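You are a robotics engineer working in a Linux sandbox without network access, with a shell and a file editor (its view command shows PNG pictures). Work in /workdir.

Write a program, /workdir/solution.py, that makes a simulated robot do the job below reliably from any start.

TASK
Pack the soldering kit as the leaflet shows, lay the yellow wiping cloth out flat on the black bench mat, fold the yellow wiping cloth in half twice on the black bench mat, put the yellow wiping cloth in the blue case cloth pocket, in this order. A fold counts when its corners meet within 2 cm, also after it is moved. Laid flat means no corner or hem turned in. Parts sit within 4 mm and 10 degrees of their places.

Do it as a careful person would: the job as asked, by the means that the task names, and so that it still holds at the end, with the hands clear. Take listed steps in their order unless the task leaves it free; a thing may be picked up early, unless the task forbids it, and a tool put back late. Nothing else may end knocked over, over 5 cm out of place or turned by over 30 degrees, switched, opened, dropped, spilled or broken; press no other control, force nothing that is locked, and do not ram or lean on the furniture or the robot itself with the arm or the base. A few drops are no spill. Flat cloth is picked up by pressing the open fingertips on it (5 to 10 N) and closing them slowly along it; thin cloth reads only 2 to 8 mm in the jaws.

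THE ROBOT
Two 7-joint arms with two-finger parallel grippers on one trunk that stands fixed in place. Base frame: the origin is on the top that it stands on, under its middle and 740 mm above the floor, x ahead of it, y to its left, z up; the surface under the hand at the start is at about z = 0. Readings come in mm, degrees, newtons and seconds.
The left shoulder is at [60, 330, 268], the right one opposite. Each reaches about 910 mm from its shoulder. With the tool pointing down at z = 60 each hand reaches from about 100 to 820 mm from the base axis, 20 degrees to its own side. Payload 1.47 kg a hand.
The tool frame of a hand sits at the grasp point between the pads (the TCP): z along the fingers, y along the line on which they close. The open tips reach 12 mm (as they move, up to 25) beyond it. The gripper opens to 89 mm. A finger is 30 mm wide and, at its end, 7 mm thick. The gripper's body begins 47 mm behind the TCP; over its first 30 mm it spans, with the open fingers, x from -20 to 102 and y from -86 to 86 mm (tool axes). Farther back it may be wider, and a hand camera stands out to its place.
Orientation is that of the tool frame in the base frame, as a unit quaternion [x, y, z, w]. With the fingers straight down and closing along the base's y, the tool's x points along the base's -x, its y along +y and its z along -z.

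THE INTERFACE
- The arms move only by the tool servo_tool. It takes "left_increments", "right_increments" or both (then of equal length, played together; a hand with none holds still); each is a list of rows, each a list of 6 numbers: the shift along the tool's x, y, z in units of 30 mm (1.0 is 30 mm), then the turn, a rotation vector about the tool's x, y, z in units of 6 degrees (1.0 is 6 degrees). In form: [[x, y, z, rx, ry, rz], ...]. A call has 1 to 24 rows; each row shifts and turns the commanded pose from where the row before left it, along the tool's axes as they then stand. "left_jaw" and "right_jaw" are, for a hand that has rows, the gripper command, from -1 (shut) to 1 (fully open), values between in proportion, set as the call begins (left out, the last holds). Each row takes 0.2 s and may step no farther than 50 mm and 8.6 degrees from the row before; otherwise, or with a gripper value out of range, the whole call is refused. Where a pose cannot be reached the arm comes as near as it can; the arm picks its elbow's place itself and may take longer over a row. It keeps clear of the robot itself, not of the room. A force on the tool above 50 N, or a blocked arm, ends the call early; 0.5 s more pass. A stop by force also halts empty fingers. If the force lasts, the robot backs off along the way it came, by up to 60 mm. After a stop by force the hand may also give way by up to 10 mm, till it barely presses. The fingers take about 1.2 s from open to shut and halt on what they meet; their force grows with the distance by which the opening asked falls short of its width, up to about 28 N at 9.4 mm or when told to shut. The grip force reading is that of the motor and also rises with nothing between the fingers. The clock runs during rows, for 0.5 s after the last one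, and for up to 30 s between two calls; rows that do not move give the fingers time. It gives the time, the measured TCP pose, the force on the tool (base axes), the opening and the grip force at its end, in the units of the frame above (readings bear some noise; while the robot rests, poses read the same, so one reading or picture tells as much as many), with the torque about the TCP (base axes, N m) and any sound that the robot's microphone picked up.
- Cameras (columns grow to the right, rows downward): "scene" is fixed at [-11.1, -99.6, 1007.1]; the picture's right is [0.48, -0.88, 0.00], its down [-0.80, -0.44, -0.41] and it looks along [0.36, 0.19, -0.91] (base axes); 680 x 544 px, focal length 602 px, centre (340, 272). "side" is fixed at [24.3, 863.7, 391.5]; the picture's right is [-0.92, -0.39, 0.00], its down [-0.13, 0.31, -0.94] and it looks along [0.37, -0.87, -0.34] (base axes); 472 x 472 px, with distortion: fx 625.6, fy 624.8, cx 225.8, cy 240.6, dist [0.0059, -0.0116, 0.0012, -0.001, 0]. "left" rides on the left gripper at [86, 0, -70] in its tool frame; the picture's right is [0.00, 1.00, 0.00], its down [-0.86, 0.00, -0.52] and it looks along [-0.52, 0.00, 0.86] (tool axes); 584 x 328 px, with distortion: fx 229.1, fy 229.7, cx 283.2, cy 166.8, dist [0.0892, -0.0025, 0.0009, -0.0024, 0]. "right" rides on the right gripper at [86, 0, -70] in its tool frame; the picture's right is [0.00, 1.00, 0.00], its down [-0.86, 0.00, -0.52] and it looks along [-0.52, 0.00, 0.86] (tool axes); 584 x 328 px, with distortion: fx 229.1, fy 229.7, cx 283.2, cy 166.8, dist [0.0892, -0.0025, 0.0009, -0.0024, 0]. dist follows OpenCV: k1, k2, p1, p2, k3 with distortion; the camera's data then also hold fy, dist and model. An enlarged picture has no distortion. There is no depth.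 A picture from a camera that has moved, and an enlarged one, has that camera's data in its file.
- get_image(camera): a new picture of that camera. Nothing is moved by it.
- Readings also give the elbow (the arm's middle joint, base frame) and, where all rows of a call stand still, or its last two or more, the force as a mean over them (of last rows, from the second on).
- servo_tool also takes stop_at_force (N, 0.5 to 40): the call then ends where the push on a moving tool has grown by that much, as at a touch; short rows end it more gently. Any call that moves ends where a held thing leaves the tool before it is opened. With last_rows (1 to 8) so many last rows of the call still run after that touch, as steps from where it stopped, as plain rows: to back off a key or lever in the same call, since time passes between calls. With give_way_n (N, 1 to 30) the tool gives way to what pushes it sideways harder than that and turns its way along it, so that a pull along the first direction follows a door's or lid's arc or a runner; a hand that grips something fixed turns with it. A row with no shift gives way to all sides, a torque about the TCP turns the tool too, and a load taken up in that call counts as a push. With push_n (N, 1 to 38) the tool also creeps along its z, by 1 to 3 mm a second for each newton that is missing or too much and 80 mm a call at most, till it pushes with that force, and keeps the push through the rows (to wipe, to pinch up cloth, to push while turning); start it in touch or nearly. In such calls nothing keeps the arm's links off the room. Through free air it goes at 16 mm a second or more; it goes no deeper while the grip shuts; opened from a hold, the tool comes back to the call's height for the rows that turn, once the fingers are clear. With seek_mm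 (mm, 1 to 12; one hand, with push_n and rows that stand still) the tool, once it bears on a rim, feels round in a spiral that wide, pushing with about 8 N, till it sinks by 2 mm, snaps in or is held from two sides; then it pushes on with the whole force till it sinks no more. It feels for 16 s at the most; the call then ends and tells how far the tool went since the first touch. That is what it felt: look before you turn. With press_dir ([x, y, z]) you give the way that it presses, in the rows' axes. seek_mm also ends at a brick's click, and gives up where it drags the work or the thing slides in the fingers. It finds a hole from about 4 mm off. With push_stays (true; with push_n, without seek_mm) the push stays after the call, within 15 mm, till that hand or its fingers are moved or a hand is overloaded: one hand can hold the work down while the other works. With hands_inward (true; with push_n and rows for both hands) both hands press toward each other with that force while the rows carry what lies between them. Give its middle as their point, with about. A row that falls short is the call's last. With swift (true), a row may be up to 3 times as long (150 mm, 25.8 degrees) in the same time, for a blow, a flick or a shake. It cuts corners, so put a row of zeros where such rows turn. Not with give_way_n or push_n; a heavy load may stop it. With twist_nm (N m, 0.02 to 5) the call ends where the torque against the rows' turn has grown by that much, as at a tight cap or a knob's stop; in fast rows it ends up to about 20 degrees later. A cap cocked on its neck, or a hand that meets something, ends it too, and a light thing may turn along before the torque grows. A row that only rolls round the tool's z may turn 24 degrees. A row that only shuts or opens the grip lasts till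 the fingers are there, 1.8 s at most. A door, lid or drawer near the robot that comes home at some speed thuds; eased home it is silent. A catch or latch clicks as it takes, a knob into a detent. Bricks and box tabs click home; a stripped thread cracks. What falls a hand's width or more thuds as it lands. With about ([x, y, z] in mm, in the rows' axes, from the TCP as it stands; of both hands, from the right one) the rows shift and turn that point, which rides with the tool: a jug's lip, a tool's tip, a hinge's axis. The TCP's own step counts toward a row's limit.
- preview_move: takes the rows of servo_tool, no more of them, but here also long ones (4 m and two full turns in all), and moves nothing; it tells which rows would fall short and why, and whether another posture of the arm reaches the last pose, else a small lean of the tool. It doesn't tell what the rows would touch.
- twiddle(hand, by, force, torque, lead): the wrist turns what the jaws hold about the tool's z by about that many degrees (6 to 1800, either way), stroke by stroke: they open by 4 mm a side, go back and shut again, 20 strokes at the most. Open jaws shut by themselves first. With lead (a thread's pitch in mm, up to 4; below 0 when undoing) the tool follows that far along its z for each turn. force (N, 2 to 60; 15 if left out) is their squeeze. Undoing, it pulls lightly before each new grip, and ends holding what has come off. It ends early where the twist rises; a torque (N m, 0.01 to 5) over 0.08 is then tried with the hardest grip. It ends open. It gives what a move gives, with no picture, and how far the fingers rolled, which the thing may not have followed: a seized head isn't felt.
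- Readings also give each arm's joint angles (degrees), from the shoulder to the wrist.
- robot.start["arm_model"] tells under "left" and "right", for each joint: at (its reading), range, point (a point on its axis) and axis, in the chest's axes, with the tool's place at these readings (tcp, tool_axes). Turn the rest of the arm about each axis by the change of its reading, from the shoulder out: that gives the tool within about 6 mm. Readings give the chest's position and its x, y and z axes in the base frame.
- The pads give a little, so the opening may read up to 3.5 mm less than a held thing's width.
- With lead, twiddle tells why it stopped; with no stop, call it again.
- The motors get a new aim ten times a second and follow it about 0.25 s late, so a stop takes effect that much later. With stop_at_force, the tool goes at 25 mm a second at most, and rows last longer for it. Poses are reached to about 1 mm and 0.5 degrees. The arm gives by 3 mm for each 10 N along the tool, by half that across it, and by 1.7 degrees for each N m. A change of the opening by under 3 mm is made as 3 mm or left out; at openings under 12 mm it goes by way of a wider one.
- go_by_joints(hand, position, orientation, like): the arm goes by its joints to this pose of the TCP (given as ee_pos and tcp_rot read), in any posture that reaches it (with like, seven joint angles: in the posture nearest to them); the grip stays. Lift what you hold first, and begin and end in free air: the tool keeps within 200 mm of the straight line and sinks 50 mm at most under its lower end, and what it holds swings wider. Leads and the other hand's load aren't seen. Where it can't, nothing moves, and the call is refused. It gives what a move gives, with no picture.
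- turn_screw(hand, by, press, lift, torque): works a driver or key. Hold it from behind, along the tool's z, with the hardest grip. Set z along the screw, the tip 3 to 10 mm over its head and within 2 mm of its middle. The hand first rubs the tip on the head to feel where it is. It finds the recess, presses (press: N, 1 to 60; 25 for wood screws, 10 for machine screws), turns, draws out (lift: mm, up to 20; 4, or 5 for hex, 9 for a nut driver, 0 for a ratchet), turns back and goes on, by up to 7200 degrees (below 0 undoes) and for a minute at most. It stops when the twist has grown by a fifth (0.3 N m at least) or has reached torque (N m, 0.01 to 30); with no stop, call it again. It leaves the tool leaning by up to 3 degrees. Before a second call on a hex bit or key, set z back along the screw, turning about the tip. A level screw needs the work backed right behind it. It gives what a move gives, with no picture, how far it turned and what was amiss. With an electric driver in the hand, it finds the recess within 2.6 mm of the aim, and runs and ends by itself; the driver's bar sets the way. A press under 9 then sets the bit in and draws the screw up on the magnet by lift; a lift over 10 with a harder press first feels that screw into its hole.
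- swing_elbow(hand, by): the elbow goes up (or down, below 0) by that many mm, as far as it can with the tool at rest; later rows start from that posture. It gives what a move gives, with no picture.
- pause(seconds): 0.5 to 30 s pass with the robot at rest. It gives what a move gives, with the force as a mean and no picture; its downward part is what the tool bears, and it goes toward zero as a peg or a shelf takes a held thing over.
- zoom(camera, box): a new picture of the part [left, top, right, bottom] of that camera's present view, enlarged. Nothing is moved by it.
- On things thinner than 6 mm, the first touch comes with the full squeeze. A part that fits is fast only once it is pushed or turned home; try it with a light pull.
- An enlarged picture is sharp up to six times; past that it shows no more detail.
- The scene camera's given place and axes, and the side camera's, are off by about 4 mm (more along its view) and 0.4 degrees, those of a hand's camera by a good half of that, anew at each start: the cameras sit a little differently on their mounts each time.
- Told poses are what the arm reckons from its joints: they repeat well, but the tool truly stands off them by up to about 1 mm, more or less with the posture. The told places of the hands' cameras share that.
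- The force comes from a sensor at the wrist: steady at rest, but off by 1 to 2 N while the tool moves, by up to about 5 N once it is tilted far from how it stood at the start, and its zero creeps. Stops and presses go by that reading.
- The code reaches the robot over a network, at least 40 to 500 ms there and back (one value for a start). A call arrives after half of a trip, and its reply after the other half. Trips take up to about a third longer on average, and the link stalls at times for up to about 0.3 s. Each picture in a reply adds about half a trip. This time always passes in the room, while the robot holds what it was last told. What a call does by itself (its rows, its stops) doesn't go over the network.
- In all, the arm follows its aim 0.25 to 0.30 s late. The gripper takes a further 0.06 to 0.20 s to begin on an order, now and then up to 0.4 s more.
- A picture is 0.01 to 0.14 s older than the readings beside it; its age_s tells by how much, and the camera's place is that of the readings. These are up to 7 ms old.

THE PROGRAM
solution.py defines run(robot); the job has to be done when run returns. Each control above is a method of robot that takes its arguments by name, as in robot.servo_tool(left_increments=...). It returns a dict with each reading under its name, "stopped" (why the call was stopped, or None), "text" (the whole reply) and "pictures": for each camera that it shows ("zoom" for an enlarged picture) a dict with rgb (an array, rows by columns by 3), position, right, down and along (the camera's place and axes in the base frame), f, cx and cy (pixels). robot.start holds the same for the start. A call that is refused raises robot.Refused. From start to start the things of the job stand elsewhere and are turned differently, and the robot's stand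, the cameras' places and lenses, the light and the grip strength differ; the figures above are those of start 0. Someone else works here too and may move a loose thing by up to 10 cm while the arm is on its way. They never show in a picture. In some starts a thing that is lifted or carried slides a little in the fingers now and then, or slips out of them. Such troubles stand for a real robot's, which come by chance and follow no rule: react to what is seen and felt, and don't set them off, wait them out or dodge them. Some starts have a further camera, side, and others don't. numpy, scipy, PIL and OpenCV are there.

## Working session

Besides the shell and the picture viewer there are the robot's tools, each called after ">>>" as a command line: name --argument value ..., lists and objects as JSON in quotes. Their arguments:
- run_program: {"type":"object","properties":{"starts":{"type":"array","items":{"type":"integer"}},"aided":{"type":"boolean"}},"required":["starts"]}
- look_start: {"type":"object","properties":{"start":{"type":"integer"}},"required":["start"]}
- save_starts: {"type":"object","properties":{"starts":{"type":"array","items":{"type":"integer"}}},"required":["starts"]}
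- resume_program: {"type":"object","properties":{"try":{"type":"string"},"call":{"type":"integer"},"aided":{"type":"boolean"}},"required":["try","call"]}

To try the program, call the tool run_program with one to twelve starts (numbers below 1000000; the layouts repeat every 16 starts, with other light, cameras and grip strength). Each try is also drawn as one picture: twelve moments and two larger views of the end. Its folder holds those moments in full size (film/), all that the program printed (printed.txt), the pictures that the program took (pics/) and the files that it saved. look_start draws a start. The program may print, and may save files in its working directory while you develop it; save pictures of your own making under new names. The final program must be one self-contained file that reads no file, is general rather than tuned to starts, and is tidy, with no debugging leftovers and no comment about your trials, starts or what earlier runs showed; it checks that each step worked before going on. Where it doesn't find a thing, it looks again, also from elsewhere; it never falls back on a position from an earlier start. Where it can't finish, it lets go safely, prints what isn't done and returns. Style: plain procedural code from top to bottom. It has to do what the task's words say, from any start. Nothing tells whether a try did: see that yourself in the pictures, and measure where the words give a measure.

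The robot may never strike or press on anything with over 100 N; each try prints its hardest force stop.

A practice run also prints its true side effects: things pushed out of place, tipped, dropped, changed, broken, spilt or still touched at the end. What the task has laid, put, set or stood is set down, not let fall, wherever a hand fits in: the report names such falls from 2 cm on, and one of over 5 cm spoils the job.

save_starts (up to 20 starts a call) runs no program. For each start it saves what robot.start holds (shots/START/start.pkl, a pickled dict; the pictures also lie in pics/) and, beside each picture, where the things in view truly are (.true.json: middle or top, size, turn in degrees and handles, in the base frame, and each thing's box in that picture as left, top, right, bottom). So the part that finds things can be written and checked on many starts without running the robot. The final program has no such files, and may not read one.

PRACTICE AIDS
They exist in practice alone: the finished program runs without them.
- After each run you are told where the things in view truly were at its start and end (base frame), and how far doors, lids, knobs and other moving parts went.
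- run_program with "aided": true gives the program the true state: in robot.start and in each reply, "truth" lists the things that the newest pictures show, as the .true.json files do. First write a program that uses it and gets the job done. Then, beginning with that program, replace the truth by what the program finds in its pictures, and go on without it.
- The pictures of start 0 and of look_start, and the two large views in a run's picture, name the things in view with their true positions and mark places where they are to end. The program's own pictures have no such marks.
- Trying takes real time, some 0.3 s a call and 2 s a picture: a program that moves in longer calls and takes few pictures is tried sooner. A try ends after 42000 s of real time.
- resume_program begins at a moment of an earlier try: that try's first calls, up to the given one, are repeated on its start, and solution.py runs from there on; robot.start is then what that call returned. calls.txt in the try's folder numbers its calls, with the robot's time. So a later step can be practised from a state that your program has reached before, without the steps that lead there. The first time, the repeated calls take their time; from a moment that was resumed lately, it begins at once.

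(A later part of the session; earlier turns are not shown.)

View /workdir/v/m1.png

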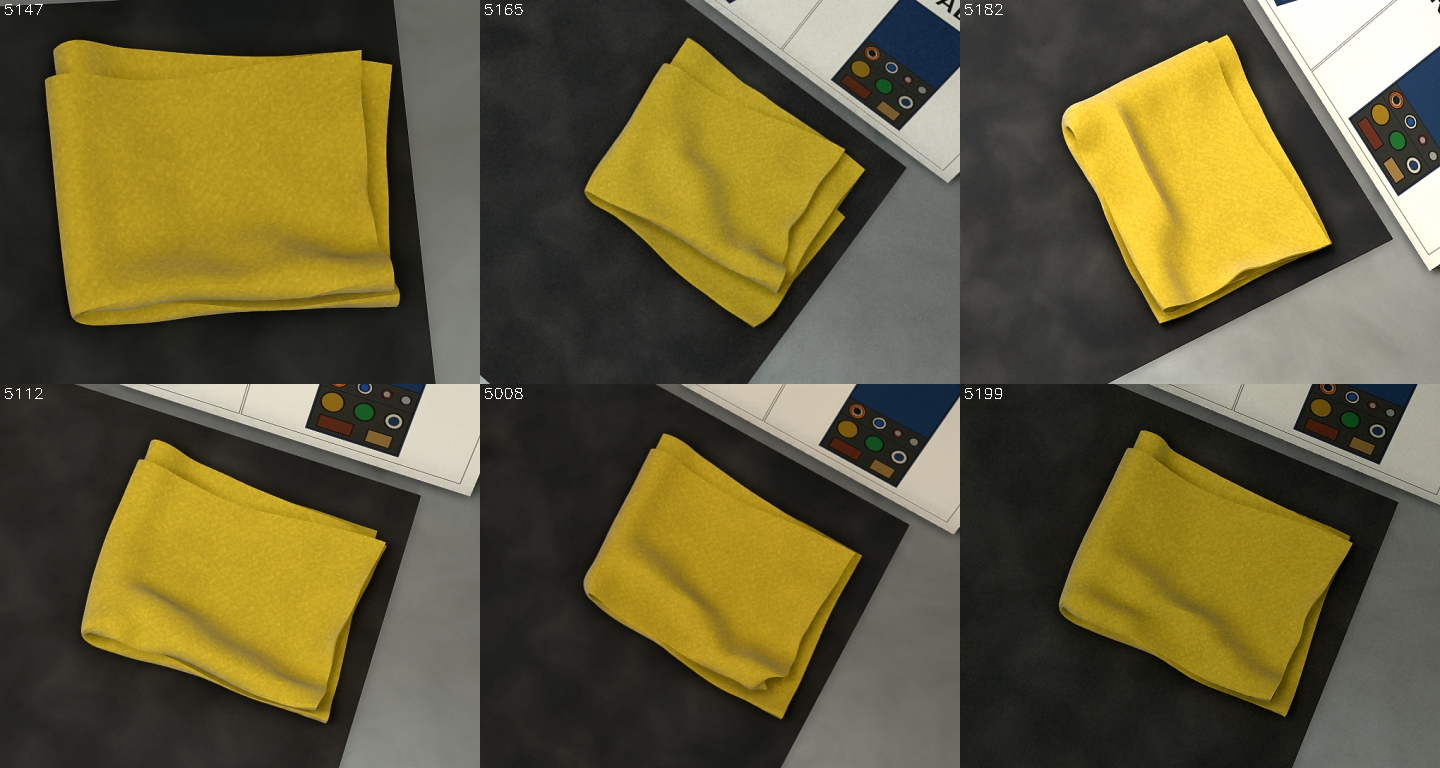

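View /workdir/v/m.png

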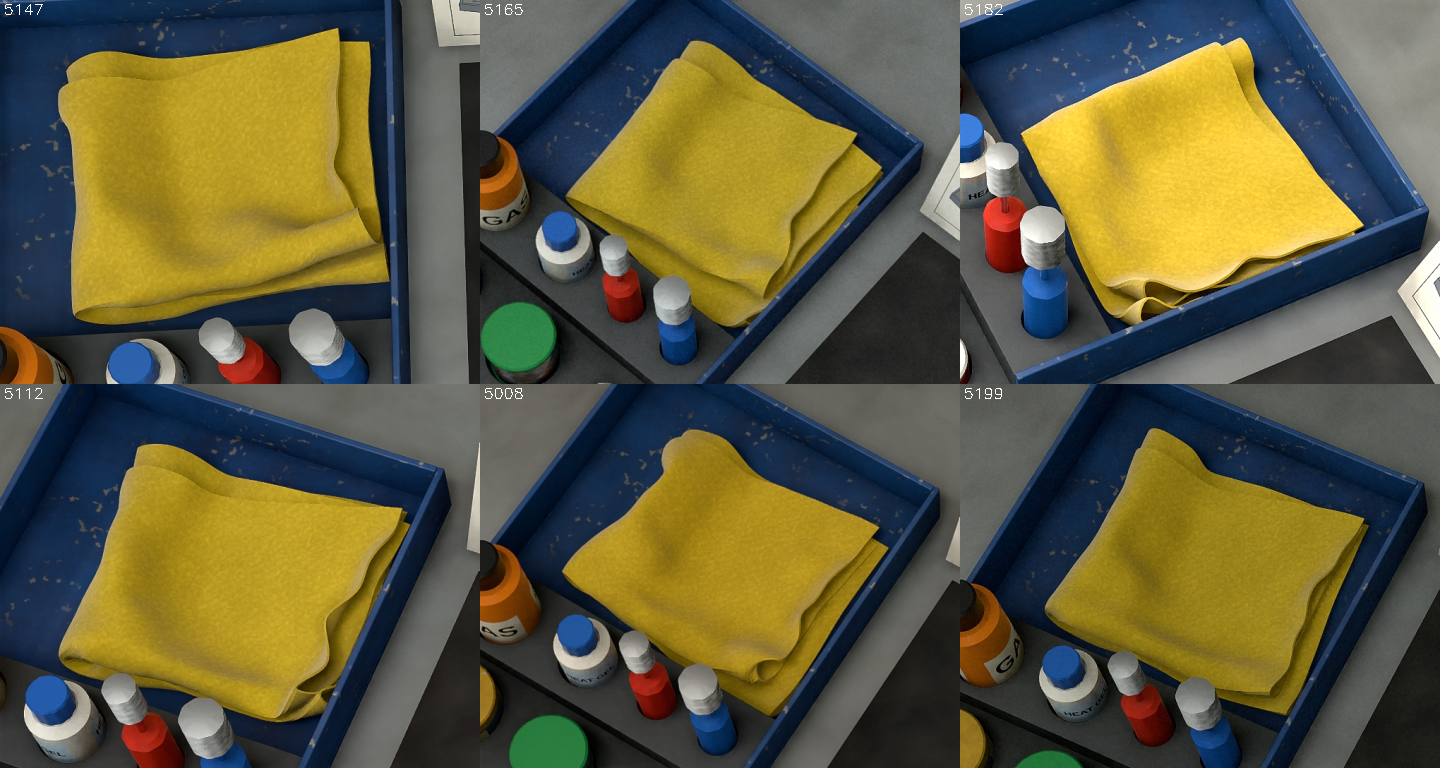

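```bash
cd /workdir && cat src/g_cloth.py && cat src/y_run.py
```

```text
# ---------------------------------------------------------------- seeing the cloth

# Places on the cloth are (x, y) in the mat's frame.
CLOTH_DEPTH, CLOTH_WIDTH = 275, 335
PRESSED_LAYER = .75
FINGERS_PUSH = 8
NEAR_LEFT, NEAR_RIGHT, FAR_RIGHT, FAR_LEFT = range(4)
CORNER_SIGNS = np.array([[-1, 1], [-1, -1], [1, -1], [1, 1]])
POCKET_X = (HIGH_FOAM_X[1], CASE_HALF[0] - CASE_WALL)


def off_mat(job, places, height):
    """Places in the mat's frame, as points of the base frame."""
    places = np.asarray(places, float)
    return apply(job['mat'], np.concatenate([places, np.full(places.shape[:-1] + (1,), height)], -1))


def cloth_rim(job, view):
    """The rim of the largest patch that has the hue of the yellow on the mat and in the case, or None."""
    near, right = -MAT_HALF[0] - 60, -2 * MAT_HALF[1]
    x, y = np.mgrid[near:-near, right:MAT_HALF[1] + 2 * CASE_HALF[1] + 60]
    pixels = project(view, off_mat(job, np.dstack([x, y]), 4))
    yellow = (sample(mask(view, 'yellow'), pixels) > .5) & in_view(view, pixels)
    hue, likely = sample(cv2.cvtColor(view['rgb'], cv2.COLOR_RGB2HSV)[..., 0], pixels), yellow & (y > -MAT_HALF[1])
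    if likely.sum() < 3000:
        return None
    plan = (yellow & (np.abs(hue - np.median(hue[likely])) < 5.5)).astype(np.uint8)
    for operation in (cv2.MORPH_CLOSE, cv2.MORPH_OPEN):
        plan = cv2.morphologyEx(plan, operation, np.ones((5, 5)))
    rim = max(cv2.findContours(plan, cv2.RETR_EXTERNAL, cv2.CHAIN_APPROX_NONE)[0], key=cv2.contourArea, default=None)
    return None if rim is None or cv2.contourArea(rim) < 10000 else rim[:, 0, ::-1] + [near, right * 1.0]


def look_at_cloth(job):
    """The cloth's rim as seen from above, with the hands out of the way."""
    park(job)
    rim = cloth_rim(job, take(job, 'scene'))
    if rim is not None:
        rim = cloth_rim(job, take(job, 'scene', off_mat(job, np.r_[rim - 25, rim + 25], 5)))
    for view in lookouts(job) if rim is None else ():
        rim = cloth_rim(job, view)
        if rim is not None:
            break
    if rim is None:
        raise Unfinished('the cloth was not found')
    log('cloth', corners_of(rim).astype(int).tolist(), '%.3f' % share_of(rim), truth_cloth(job))
    job['rim'] = rim
    return rim


def corners_of(rim):
    return rim[(rim @ CORNER_SIGNS.T).argmax(0)]


def side_length(rim, first, second):
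    corners = corners_of(rim)
    return np.linalg.norm(corners[first] - corners[second])


def share_of(rim):
    """The area within the rim, as a share of the whole cloth's."""
    return cv2.contourArea(rim.astype(np.float32)) / (CLOTH_DEPTH * CLOTH_WIDTH)


def hem_at(rim, first, second, inset):
    """The place on the side between two corners that lies inset from the first, and the way into the cloth there."""
    start, end = (rim @ CORNER_SIGNS.T).argmax(0)[[first, second]]
    ring, end = np.roll(rim, -start, 0), (end - start) % len(rim)
    side = ring[:end + 1] if end < len(rim) / 2 else np.r_[ring[:1], ring[:end - 1:-1]]
    near = side[np.argsort(np.abs(np.linalg.norm(side - side[0], axis=1) - inset))[:28]]
    place = near.mean(0)
    inward = np.linalg.svd(near - place)[2][1]
    return place, inward * np.sign(inward @ (rim.mean(0) - place))


def middle_of(rim, first, second, along):
    """The place along a folded side that begins at the first corner, and the way into the cloth square to that side."""
    corners = corners_of(rim)
    place = hem_at(rim, first, second, along)[0]
    inward = unit(corners[second] - corners[first]) @ [[0, 1], [-1, 0]]
    return place, inward * np.sign(inward @ (rim.mean(0) - place))


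def are_corners_out(rim):
    """Whether the rim has four square corners; one that is turned in shows as blunt."""
    tips = (rim @ CORNER_SIGNS.T).argmax(0)
    before, after = (unit(rim[(tips + steps) % len(rim)] - rim[tips]) for steps in (-25, 25))
    log('  corners', np.degrees(np.arccos((before * after).sum(1))))
    return ((before * after).sum(1) > math.cos(math.radians(118))).all()


def is_on_mat(rim):
    return (np.abs(rim) < np.add(MAT_HALF, 3)).all()


# ---------------------------------------------------------------- handling the cloth

INWARD = {'left': 90, 'right': -90}
HANDS_APART = 245


def tips_at(job, hand, place, height, yaw, width=0, slant=(0, 0)):
    """The stance with the fingertips' middle over a place and their lowest point at a height.

    The wrist leans by the slant along x and y, and also away from its own shoulder if it is close to that.
    """
    place = off_mat(job, place, height)
    x, y = stretch(hand, place)
    ahead = math.degrees(math.asin(np.clip((math.sqrt(max(0, 245 ** 2 - y * y)) - x) / WRIST, 0, .7)))
    lean = Rotation.from_rotvec([-slant[1], slant[0] + ahead, 0], degrees=True).as_matrix()
    rotation = job['mat'][:3, :3] @ lean @ turn('z', yaw) @ DOWN
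    place[2] += FINGER_HALF * abs(rotation[2, 0]) + (width / 2 + 7) * abs(rotation[2, 1])
    return stance_of(frame(place - rotation[:, 2] * tip_reach(width), rotation), hand)


def yaw_along(way, near):
    """The yaw, near a given one, at which the fingers close along a way."""
    return (math.degrees(math.atan2(-way[0], way[1])) - near + 90) % 180 - 90 + near


def sweep(job, legs, **options):
    """Takes the hands through legs, each a number of rows and their stances. Returns whether they got through."""
    paths = {hand: [stance(job, hand)] for hand in legs[0][1]}
    for rows, goals in legs:
        spans = [np.abs(goals[hand] - path[-1]) for hand, path in paths.items()]
        rows = max(rows, *(math.ceil(max(np.linalg.norm(span[:3]) / 45, span[3:].sum() / 7.5)) for span in spans))
        for hand, path in paths.items():
            path += list(np.linspace(path[-1], goals[hand], rows + 1)[1:])
    return not follow(job, {hand: path[1:] for hand, path in paths.items()}, **options) and arrived(job, legs[-1][1])


def is_clear_of_case(job, goal, width):
    return gap(pose_of(goal), hand_boxes(width), apply(job['case'], case_surface())) > 6.5


def come_over(job, goals, width):
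    """Brings the hands from above to these stances. Returns whether they got there."""
    if not all(is_clear_of_case(job, goal + 8 * UP, width) for goal in goals.values()):
        log('  TOO NEAR the case')
        return False
    set_jaws(job, goals, width)
    for lift, speed in ((150, 220), (25, 220), (0, 100)):
        lifted = {hand: raised(hand, goal, lift) for hand, goal in goals.items()}
        if move(job, lifted, speed) or not arrived(job, lifted, 5 + lift / 8):
            log('  OFF', lift, job['reading']['stopped'], {hand: stance(job, hand) - goal for hand, goal in lifted.items()})
            return False
    return True


def release(job, goals, width):
    """Opens the fingers on the way to these stances and lifts them off the cloth."""
    sweep(job, [(3, goals), (1, goals)], **jaws(goals, width))
    lift_off(job, goals)


def lay_hem(job, hand, place, way, yaw, floor, width, stroke):
    """Lowers a pinched hem at a place, opens with the rear finger staying there and strokes the hem out along a way."""
    def at(ahead, height, opened=width):
        return {hand: tips_at(job, hand, place + ahead * way, floor + height, yaw, opened)}
    ahead = width / 2 - 2
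    stroke = next((each for each in range(stroke, 0, -2) if is_clear_of_case(job, at(ahead + each, 14)[hand], width)), 0)
    sweep(job, [(3, at(0, 15, 0))])
    sweep(job, [(3, at(ahead, 12)), (1, at(ahead, 12))], **jaws([hand], width))
    if stroke:
        sweep(job, [(6, at(ahead + stroke, 14))])
    lift_off(job, [hand])


def let_cloth_go(job, hands):
    """Breaks off a step: lowers what the hands still hold onto the mat and opens them."""
    if any(1.2 < opening(job, hand) < 15 and stance(job, hand)[2] > 70 for hand in hands):
        move(job, {hand: stance(job, hand) + (60 - stance(job, hand)[2]) * UP for hand in hands}, stop_at_force=6)
    move(job, {hand: stance(job, hand) + 4 * UP for hand in hands})
    set_jaws(job, hands, 55)
    lift_off(job, hands)


def better_hand(job, place):
    return min(HANDS, key=lambda hand: abs(np.linalg.norm(stretch(hand, off_mat(job, place, 0))) - 450))


def drag(job, place, way):
    """Presses on the cloth with the shut fingers of the better placed hand and draws it along."""
    hand = better_hand(job, place)
    yaw = 0 if place[0] > 0 else 180 * SIDE[hand]
    if come_over(job, {hand: tips_at(job, hand, place, 8, yaw)}, 0):
        hold_still(job, [hand], 4, push_n=5)
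        step = np.r_[job['mat'][:3, :2] @ way, 0, 0, 0] / 10
        follow(job, {hand: stance(job, hand) + np.outer(range(1, 11), step)}, push_n=5)
        log('  drag', hand, way, job['reading']['stopped'])
    lift_off(job, [hand])


def empty_hands(job, hands):
    """Tightens slack pinches. Returns the hands that hold no cloth."""
    slack = [hand for hand in hands if job['reading'][hand + '_grasp_force'] < 12]
    if slack:
        set_jaws(job, slack, max(opening(job, hand) for hand in slack) + 4)
        set_jaws(job, slack, 0)
    log('  shut', len(slack), [(opening(job, hand), job['reading'][hand + '_grasp_force']) for hand in hands])
    return [hand for hand in hands if opening(job, hand) < 1.2]


def lift_pinch(job, hands):
    """Lifts the pinches a little. Returns whether each hand holds cloth."""
    move(job, {hand: stance(job, hand) + 14 * UP for hand in hands}, 60)
    log('  pinched', 0, [(opening(job, hand), job['reading'][hand + '_grasp_force']) for hand in hands])
    return all(opening(job, hand) > 1.2 for hand in hands)


def finger_loads(job, hand, free, inward):
    """How hard the inner and the outer finger press down, against a reading taken in free air."""
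    rotation, width = tool(job, hand)[:3, :3], opening(job, hand)
    force, torque = (np.subtract(job['reading'][key], free[key]) @ rotation
                     for key in (hand + '_force', hand + '_ft_torque'))
    excess = -(1000 * torque[0] + tip_reach(width) * force[1]) / (width / 2 + 3.5) * np.sign(rotation[:2, 1] @ inward)
    return (excess - force[2]) / 2, (-excess - force[2]) / 2


def slant_for(rise, width):
    """The lean that sets one fingertip higher than the other by a rise."""
    return math.degrees(math.atan(rise / (max(width, 8) + 7)))


def press_on(job, aims, goals, width, count):
    """Takes pressing hands to new aims as the fingers go to an opening. Returns whether no force stopped them."""
    rows = {hand + '_increments': rows_through(np.linspace(aims[hand], goals[hand], count + 1)) for hand in goals}
    job['reading'] = job['robot'].servo_tool(**rows, **jaws(goals, width))
    return not job['reading']['stopped'] or 'left the tool' in job['reading']['stopped']


def iron(job, hand, pin, way, length):
    """Pins the cloth with one finger and strokes it out along a way with the other, by opening the hand."""
    height, rise = MAT_TOP + 2, 0

    def at(width, lift=0):
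        return {hand: tips_at(job, hand, pin + width / 2 * way, height + lift, yaw_along(way, 0), width,
                              slant_for(rise, width) * way)}
    aims = at(0, 12)
    if come_over(job, aims, 0):
        free = job['reading']
        for width in (0, 0, *np.linspace(13, length, round(length / 10))):
            last, aims = aims, at(width)
            if not press_on(job, last, aims, width, 1 if width else 2):
                break
            inner, outer = finger_loads(job, hand, free, -way)
            height += .25 * np.clip(inner + outer - (FINGERS_PUSH - 1), -8, 8)
            rise += .1 * np.clip(inner - outer - 1, -8, 8) * (width > 0)
    move(job, {hand: stance(job, hand) + 60 * UP})


def gather(job, spots, yaws, wide, layers, push):
    """Each hand presses its open fingers on the cloth and shuts them along it. Returns the hands that hold nothing.

    A spot is the place between the fingers and the way to the inner one. At a hem, that finger stands higher by
    some layers and stays where it is. The fingers close in steps. After each, the hand's height and lean are set
    so that both go on pressing alike, unless the mat's edge lies between them.
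    """
    heights, rises, level = {}, {}, {}
    for hand, (place, inward) in spots.items():
        inner, outer = (np.abs(place + np.outer([wide / 2, -wide / 2 - 2], inward)) < MAT_HALF).all(1)
        heights[hand], level[hand] = MAT_TOP * inner - 2 + (not layers), inner == outer
        rises[hand] = (PRESSED_LAYER * layers + .4) * (level[hand] and layers > 0)

    def stances(width, lift=0):
        offset = (wide - max(width, 6)) / 2 * (layers > 0)
        return {hand: tips_at(job, hand, place + offset * inward, heights[hand] + lift, yaw_along(inward, yaws[hand]),
                              width, -slant_for(rises[hand], width) * inward)
                for hand, (place, inward) in spots.items()}
    aims = stances(wide, 6 + layers)
    if not come_over(job, aims, wide):
        return list(spots)
    free = job['reading']
    for width in (wide, wide, *np.linspace(wide, 12, round(wide / 8)), 0):
        last, aims = aims, stances(width)
        if press_on(job, last, aims, width, 2 if width in (wide, 0) else 1):
            for hand, (_, inward) in spots.items():
                inner, outer = finger_loads(job, hand, free, inward)
                heights[hand] += .25 * np.clip(inner + outer - push, -8, 8)
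                rises[hand] += .1 * np.clip(inner - outer, -8, 8) * (width > 20 and level[hand])
        elif width > 20:
            return list(spots)
        else:
            aims = {hand: stance(job, hand) for hand in spots}
            heights = {hand: height + 2 for hand, height in heights.items()}
    return empty_hands(job, spots)


def pinch_hems(job, hems, yaws, layers, reach):
    """Each hand pins the cloth a reach from a hem and gathers that hem to the pin. Returns whether all hold it."""
    wide = reach + 5.5 + .5 * layers
    spots = {hand: (place + (reach - wide / 2) * inward, inward) for hand, (place, inward) in hems.items()}
    return not gather(job, spots, yaws, wide, layers, FINGERS_PUSH) and lift_pinch(job, hems)


def pinch_face(job, places, way, width):
    """With both fingers on the cloth, each hand gathers a crease along a way. Returns whether all hold it."""
    hands = list(places)
    for push in (15, 18, 20):
        hands = gather(job, {hand: (places[hand], way) for hand in hands}, INWARD, width, 0, push)
        if not hands:
            return lift_pinch(job, places)
        move(job, {hand: stance(job, hand) + 30 * UP for hand in hands}, 100)
    return False


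def pair_at(job, half, x, y, height, width=0):
    """Both hands' stances, half a span to either side of a place."""
    return {hand: tips_at(job, hand, (x, y + SIDE[hand] * half), height, INWARD[hand], width) for hand in HANDS}


# ---------------------------------------------------------------- laying out, folding and stowing the cloth

# The pinches to try in turn: the opening on the midline for the first fold, the distance from the far side and the
# reach for the second, and the reach for stowing.
MIDLINE_PINCHES = (41, 45, 38)
END_PINCHES = ((64, 40), (64, 38), (64, 38), (56, 36))
STOW_REACHES = (66, 50, 66)
# How far beyond the fingers a pinched end comes to lie, once it is ironed out.
HEM_LEAD = 46
FOLDED_ONCE, FOLDED_TWICE = (CLOTH_DEPTH / 2, CLOTH_WIDTH), (CLOTH_DEPTH / 2, CLOTH_WIDTH / 2)
FOLD_SLACK = 26


def spread_far_hem(job, rim):
    """Draws the far left corner out till the far hem has its whole length."""
    for along, inset in ((21, 4), (18, 0), (21, -3), (30, 1), (16, 9)):
        lack = CLOTH_WIDTH - side_length(rim, FAR_LEFT, FAR_RIGHT)
        if lack < 12:
            break
        place, inward = hem_at(rim, FAR_LEFT, NEAR_LEFT, along)
        drag(job, place + inset * inward, (-8, min(lack, 130) + 15))
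        rim = look_at_cloth(job)
    if side_length(rim, FAR_LEFT, FAR_RIGHT) < 290:
        raise Unfinished('the cloth could not be spread')
    return rim


def hang_and_lay(job, rim, reach):
    """Lifts the cloth by its far hem till it hangs, and lays it down from its near hem on."""
    inset = np.clip((side_length(rim, FAR_LEFT, FAR_RIGHT) - HANDS_APART) / 2, 18, 46)
    hems = {'left': hem_at(rim, FAR_LEFT, FAR_RIGHT, inset), 'right': hem_at(rim, FAR_RIGHT, FAR_LEFT, inset)}
    left, right = (hems[hand][0] for hand in HANDS)
    at = functools.partial(pair_at, job, np.linalg.norm(left - right) / 2 - 1)
    start, y = (left[1] + right[1]) / 2, -3
    hang, end, width = CLOTH_DEPTH + 8 - reach, 150 - reach, 39 + reach / 2
    if (pinch_hems(job, hems, INWARD, 1, reach)
            and sweep(job, [(4, at(end - 47, start, 110)), (7, at(-12, start, hang + 35)), (6, at(-42, y, hang + 35)),
                            (5, at(-144, y, hang + 25)), (2, at(-144, y, hang + 20))])
            and sweep(job, [(2, at(-134, y, hang - 3)), (12, at(end - 55, y, 50)), (5, at(end, y, 20))])):
        release(job, at(end + 8 + (reach - 35) * 2 / 3, y, 20, width), width)
    else:
        let_cloth_go(job, HANDS)


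def smooth_out(job, rim):
    """Draws corners outward till no side of the cloth falls short. Returns the new rim."""
    sides = ((NEAR_RIGHT, NEAR_LEFT, CLOTH_WIDTH - 6), (FAR_LEFT, FAR_RIGHT, CLOTH_WIDTH - 6),
             (NEAR_LEFT, FAR_LEFT, CLOTH_DEPTH - 4), (NEAR_RIGHT, FAR_RIGHT, CLOTH_DEPTH - 4))
    tries = dict.fromkeys(sides, 0)
    for _ in range(4):
        lacks = {side: side[2] - side_length(rim, *side[:2]) for side in sides if tries[side] < 2}
        side = max(lacks, key=lacks.get)
        if not 6 < lacks[side] < 70:
            break
        corners, (corner, opposite, _), inset = corners_of(rim), side, (10, 4)[tries[side]]
        way = unit(corners[corner] - corners[opposite])
        inside = -CORNER_SIGNS[corner] * (np.array([22, inset]) if abs(way[1]) > .7 else [inset + 8, 12])
        if (np.abs(corners[corner] + lacks[side] * way) > np.add(MAT_HALF, 2)).any():
            break
        drag(job, corners[corner] + inside, (lacks[side] + 16) * way)
        rim = look_at_cloth(job)
        tries[side] += 1 + (np.linalg.norm(corners_of(rim)[opposite] - corners[opposite]) > 10)
    return rim


def is_flat(rim):
    sides = np.array([side_length(rim, corner, (corner + 1) % 4) for corner in range(4)])
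    whole = share_of(rim) > .95 and (sides > np.tile([CLOTH_WIDTH - 18, CLOTH_DEPTH - 18], 2)).all()
    return are_corners_out(rim) and whole and is_on_mat(rim)


def lay_flat(job):
    survey_mat(job)
    rim = look_at_cloth(job)
    for reach in (35, 33, 37):
        hang_and_lay(job, spread_far_hem(job, rim), reach)
        rim = look_at_cloth(job)
        if share_of(rim) > .85:
            rim = smooth_out(job, rim)
        if is_flat(rim):
            return
    raise Unfinished('the cloth does not lie flat')


def hang_and_double(job, rim, width):
    """Lifts the cloth by its midline till both halves hang, and lays it down from its hems on."""
    places = {'left': hem_at(rim, NEAR_LEFT, FAR_LEFT, CLOTH_DEPTH / 2)[0] - (0, 21),
              'right': hem_at(rim, NEAR_RIGHT, FAR_RIGHT, CLOTH_DEPTH / 2)[0] + (0, 25)}
    across = places['left'] - places['right']
    at = functools.partial(pair_at, job, np.linalg.norm(across) / 2 - 1)
    hang, y, end = (CLOTH_DEPTH - width) / 2, -17, -5
    x = 140 - hang
    if (pinch_face(job, places, unit(across) @ [[0, -1], [1, 0]], width)
            and sweep(job, [(8, at(30, y, hang + 25)), (7, at(140, y, hang + 25)), (2, at(140, y, hang + 20))])
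            and sweep(job, [(2, at(127, y, hang - 3)), (8, at(x + 18, end, 35)), (4, at(x - 22, end, 12))])):
        release(job, at(x - 37, end, 11, width + 3), width + 3)
    else:
        let_cloth_go(job, HANDS)


def length_of(rim, along):
    """How long the doubled cloth is, at some distance from its far side."""
    return np.linalg.norm(hem_at(rim, FAR_RIGHT, NEAR_RIGHT, along)[0] - hem_at(rim, FAR_LEFT, NEAR_LEFT, along)[0])


def turn_over(job, rim, pinch, first_rim):
    """Takes the doubled cloth by its left end, carries that in an arc onto the right end and irons it down.

    What the cloth has lost in length since it was first seen lies gathered at that end already. A pinch that is
    too thin or too thick for two even layers is laid back.
    """
    along, reach = pinch
    start, inward = middle_of(rim, FAR_LEFT, NEAR_LEFT, along)
    gathered = np.clip(length_of(first_rim, along) - length_of(rim, along), 0, 30)
    log('  length', gathered, reach)
    corners = corners_of(rim)
    way = unit(corners[NEAR_RIGHT] - corners[NEAR_LEFT])
    across = way[::-1] * [1, -1]
    first = start + (reach - 3) * inward
    last = corners[FAR_RIGHT] + (along + 2) * across - (HEM_LEAD + gathered) * way
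    yaws = yaw_along(inward, 0), yaw_along(way, 0)

    def at(share):
        place = first + (1 - math.cos(math.pi * share)) / 2 * (last - first)
        height = 17 + 90 * abs(math.sin(math.pi * share)) ** 1.3
        return {'right': tips_at(job, 'right', place, height, np.interp(share, (0, 1), yaws))}
    if not pinch_hems(job, {'right': (start, inward)}, {'right': 0}, 2, reach):
        let_cloth_go(job, ['right'])
    elif not 2.7 < opening(job, 'right') < 7:
        lay_hem(job, 'right', first - 4 * inward, -inward, yaws[0], MAT_TOP, reach + 6, 0)
    elif sweep(job, [(1, at(step / 20)) for step in range(1, 21)]):
        lay_hem(job, 'right', last, way, yaws[1], MAT_TOP, min(42, reach + 4), 20)
        for lane in (along, 17):
            iron(job, 'right', last + (lane + 3 - along) * across + 5 * way, way, 42 + gathered)
        lift_off(job, ['right'])
    else:
        let_cloth_go(job, ['right'])


def is_folded(rim, size):
    """Whether the cloth keeps within the rectangle that it makes when its corners meet, give or take the slack."""
    sides = sorted(cv2.minAreaRect(rim.astype(np.float32))[1])
    log('FOLDED', np.array(sides))
    return (np.abs(np.subtract(sides, size)) < FOLD_SLACK).all()


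def fold(job, act, pinches, size):
    """Has the cloth folded in half to a size, with one of these pinches."""
    before = share_of(job['rim'])
    for pinch in pinches:
        act(job, job['rim'], pinch)
        if share_of(look_at_cloth(job)) < .8 * before:
            break
    if not is_folded(job['rim'], size):
        raise Unfinished('the cloth does not lie corner on corner')


def fold_once(job):
    fold(job, hang_and_double, MIDLINE_PINCHES, FOLDED_ONCE)


def fold_again(job):
    fold(job, functools.partial(turn_over, first_rim=job['rim']), END_PINCHES, FOLDED_TWICE)


def pocket_frame(job):
    """The middle of the case's pocket, in the mat's frame."""
    return np.linalg.inv(job['mat']) @ job['case'] @ frame((np.mean(POCKET_X), 0, 0))


def draw_into_pocket(job, rim, reach):
    """Takes the folded cloth by its last fold and draws it over the case's wall into the pocket."""
    place, inward = middle_of(rim, NEAR_LEFT, FAR_LEFT, side_length(rim, NEAR_LEFT, FAR_LEFT) / 2)
    first, pocket = place + (reach - 3) * inward, pocket_frame(job)
    yaw = 180 + heading(pocket)

    def at(x, y, height):
        return {'left': tips_at(job, 'left', apply(pocket, (x, y, 0))[:2], height, yaw)}
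    x, y, _ = apply(np.linalg.inv(pocket), np.r_[first, 0])
    lane, end = 2, 76 - reach
    if not pinch_hems(job, {'left': (place, inward)}, {'left': 180}, 4, reach):
        let_cloth_go(job, ['left'])
    elif not 2.9 < opening(job, 'left') < 14:
        lay_hem(job, 'left', first - 4 * inward, -inward, yaw_along(inward, 180), MAT_TOP, reach + 6, 0)
    elif (sweep(job, [(3, at(x, y + 30, 30))])
          and sweep(job, [(5, at(lane + 12, y + 120, 30)), (4, at(lane + 6, -160, 62)), (4, at(lane + 6, -100, 62)),
                          (7, at(lane, end - 32, 62)), (4, at(lane, end, 26))])):
        lay_hem(job, 'left', apply(pocket, (lane, end, 0))[:2], pocket[:2, 1], yaw, CASE_FLOOR, reach + 2, 10)
    else:
        let_cloth_go(job, ['left'])


def is_in_pocket(job, rim):
    local = apply(np.linalg.inv(pocket_frame(job)), np.c_[rim, np.zeros(len(rim))])
    return (np.abs(local[:, :2]) < [np.ptp(POCKET_X) / 2 + 16, CASE_HALF[1] + 12]).all()


def stow(job):
    for reach in STOW_REACHES:
        draw_into_pocket(job, job['rim'], reach)
        if not is_on_mat(look_at_cloth(job)):
            break
    if not is_in_pocket(job, job['rim']):
        raise Unfinished('the cloth is not in the pocket')
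    if not is_folded(job['rim'], FOLDED_TWICE):
        raise Unfinished('the cloth is in the pocket, but its corners have come apart')


# ---------------------------------------------------------------- the job

def begin(robot):
    """What the program knows, as it stands at the start."""
    job = dict(robot=robot, reading=robot.start, gains={}, mounts={}, cameras={}, parts={}, packed=[], dropped=set(),
               cloth=np.empty((0, 3)), case=None, mat=None, rim=None)
    for camera in ('scene', *HANDS):
        picture = robot.start['pictures'][camera]
        job['gains'][camera], job['mounts'][camera] = white_gains(picture['rgb']), np.eye(4)
        whole = job['cameras'][camera] = prepare(picture, job['gains'][camera], np.eye(4))
        if camera in HANDS:
            whole['pose'] = np.linalg.inv(tool(job, camera)) @ whole['pose']
    return job


def run(robot):
    job = begin(robot)
    steps = {'packing the kit': pack_kit, 'laying the cloth flat': lay_flat, 'the first fold': fold_once,
             'the second fold': fold_again, 'putting the cloth in its pocket': stow}
    try:
        for name in list(steps):
            steps[name](job)
            del steps[name]
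        log('DONE')
    except Exception as problem:
        print(f'Not done: {", ".join(steps)} ({problem}).')
        log('NOT DONE', problem, traceback.format_exc())
        let_go(job, HANDS)
    park(job)
```

```bash
cd /workdir && ls && ls runs 2>/dev/null | tail -5
```

```text
bak
build.sh
cl.sh
cl2.sh
cl3.sh
cl4.sh
cl5.sh
col.py
dev.py
dry.py
e0.py
e1.py
e10.py
e11.py
e12.py
e13.py
e14.py
e1c.py
e2.py
e3.py
e4.py
e5.py
e6.py
e7.py
e8.py
e9z.py
ed.py
ex.sh
exp.py
f1.py
f10.py
f11.py
f12.py
f13.py
f14.py
f15.py
f16.py
f17.py
f18.py
f3.py
f4.py
f5.py
f6.py
f7.py
f8.py
f9.py
final.sh
fitcase.py
go.sh
go2.sh
h14.py
lib0.py
mock.py
mont.py
p1.py
p2.py
pics
plan.py
qc.py
res.sh
res2.sh
rr.py
runs
shots
show.sh
solution.py
sp.py
spc.sh
src
st.sh
start0
t1.py
t10.py
t11.py
t2.py
t20.py
t21.py
t22.py
t23.py
t24.py
t25.py
t26.py
t27.py
t28.py
t3.py
t30.py
t31.py
t32.py
t33.py
t34.py
t35.py
t36.py
t4.py
t40.py
t41.py
t42.py
t43.py
t44.py
t45.py
t5.py
t50.py
t51.py
t52.py
t53.py
t54.py
t6.py
t60.py
t61.py
t62.py
t63.py
t7.py
t70.py
t71.py
t72.py
t73.py
t74.py
t8.py
t9.py
tr.py
truth.py
v
vis0.py
062_start5130
062_start5147
062_start5165
062_start5182
062_start5199
```

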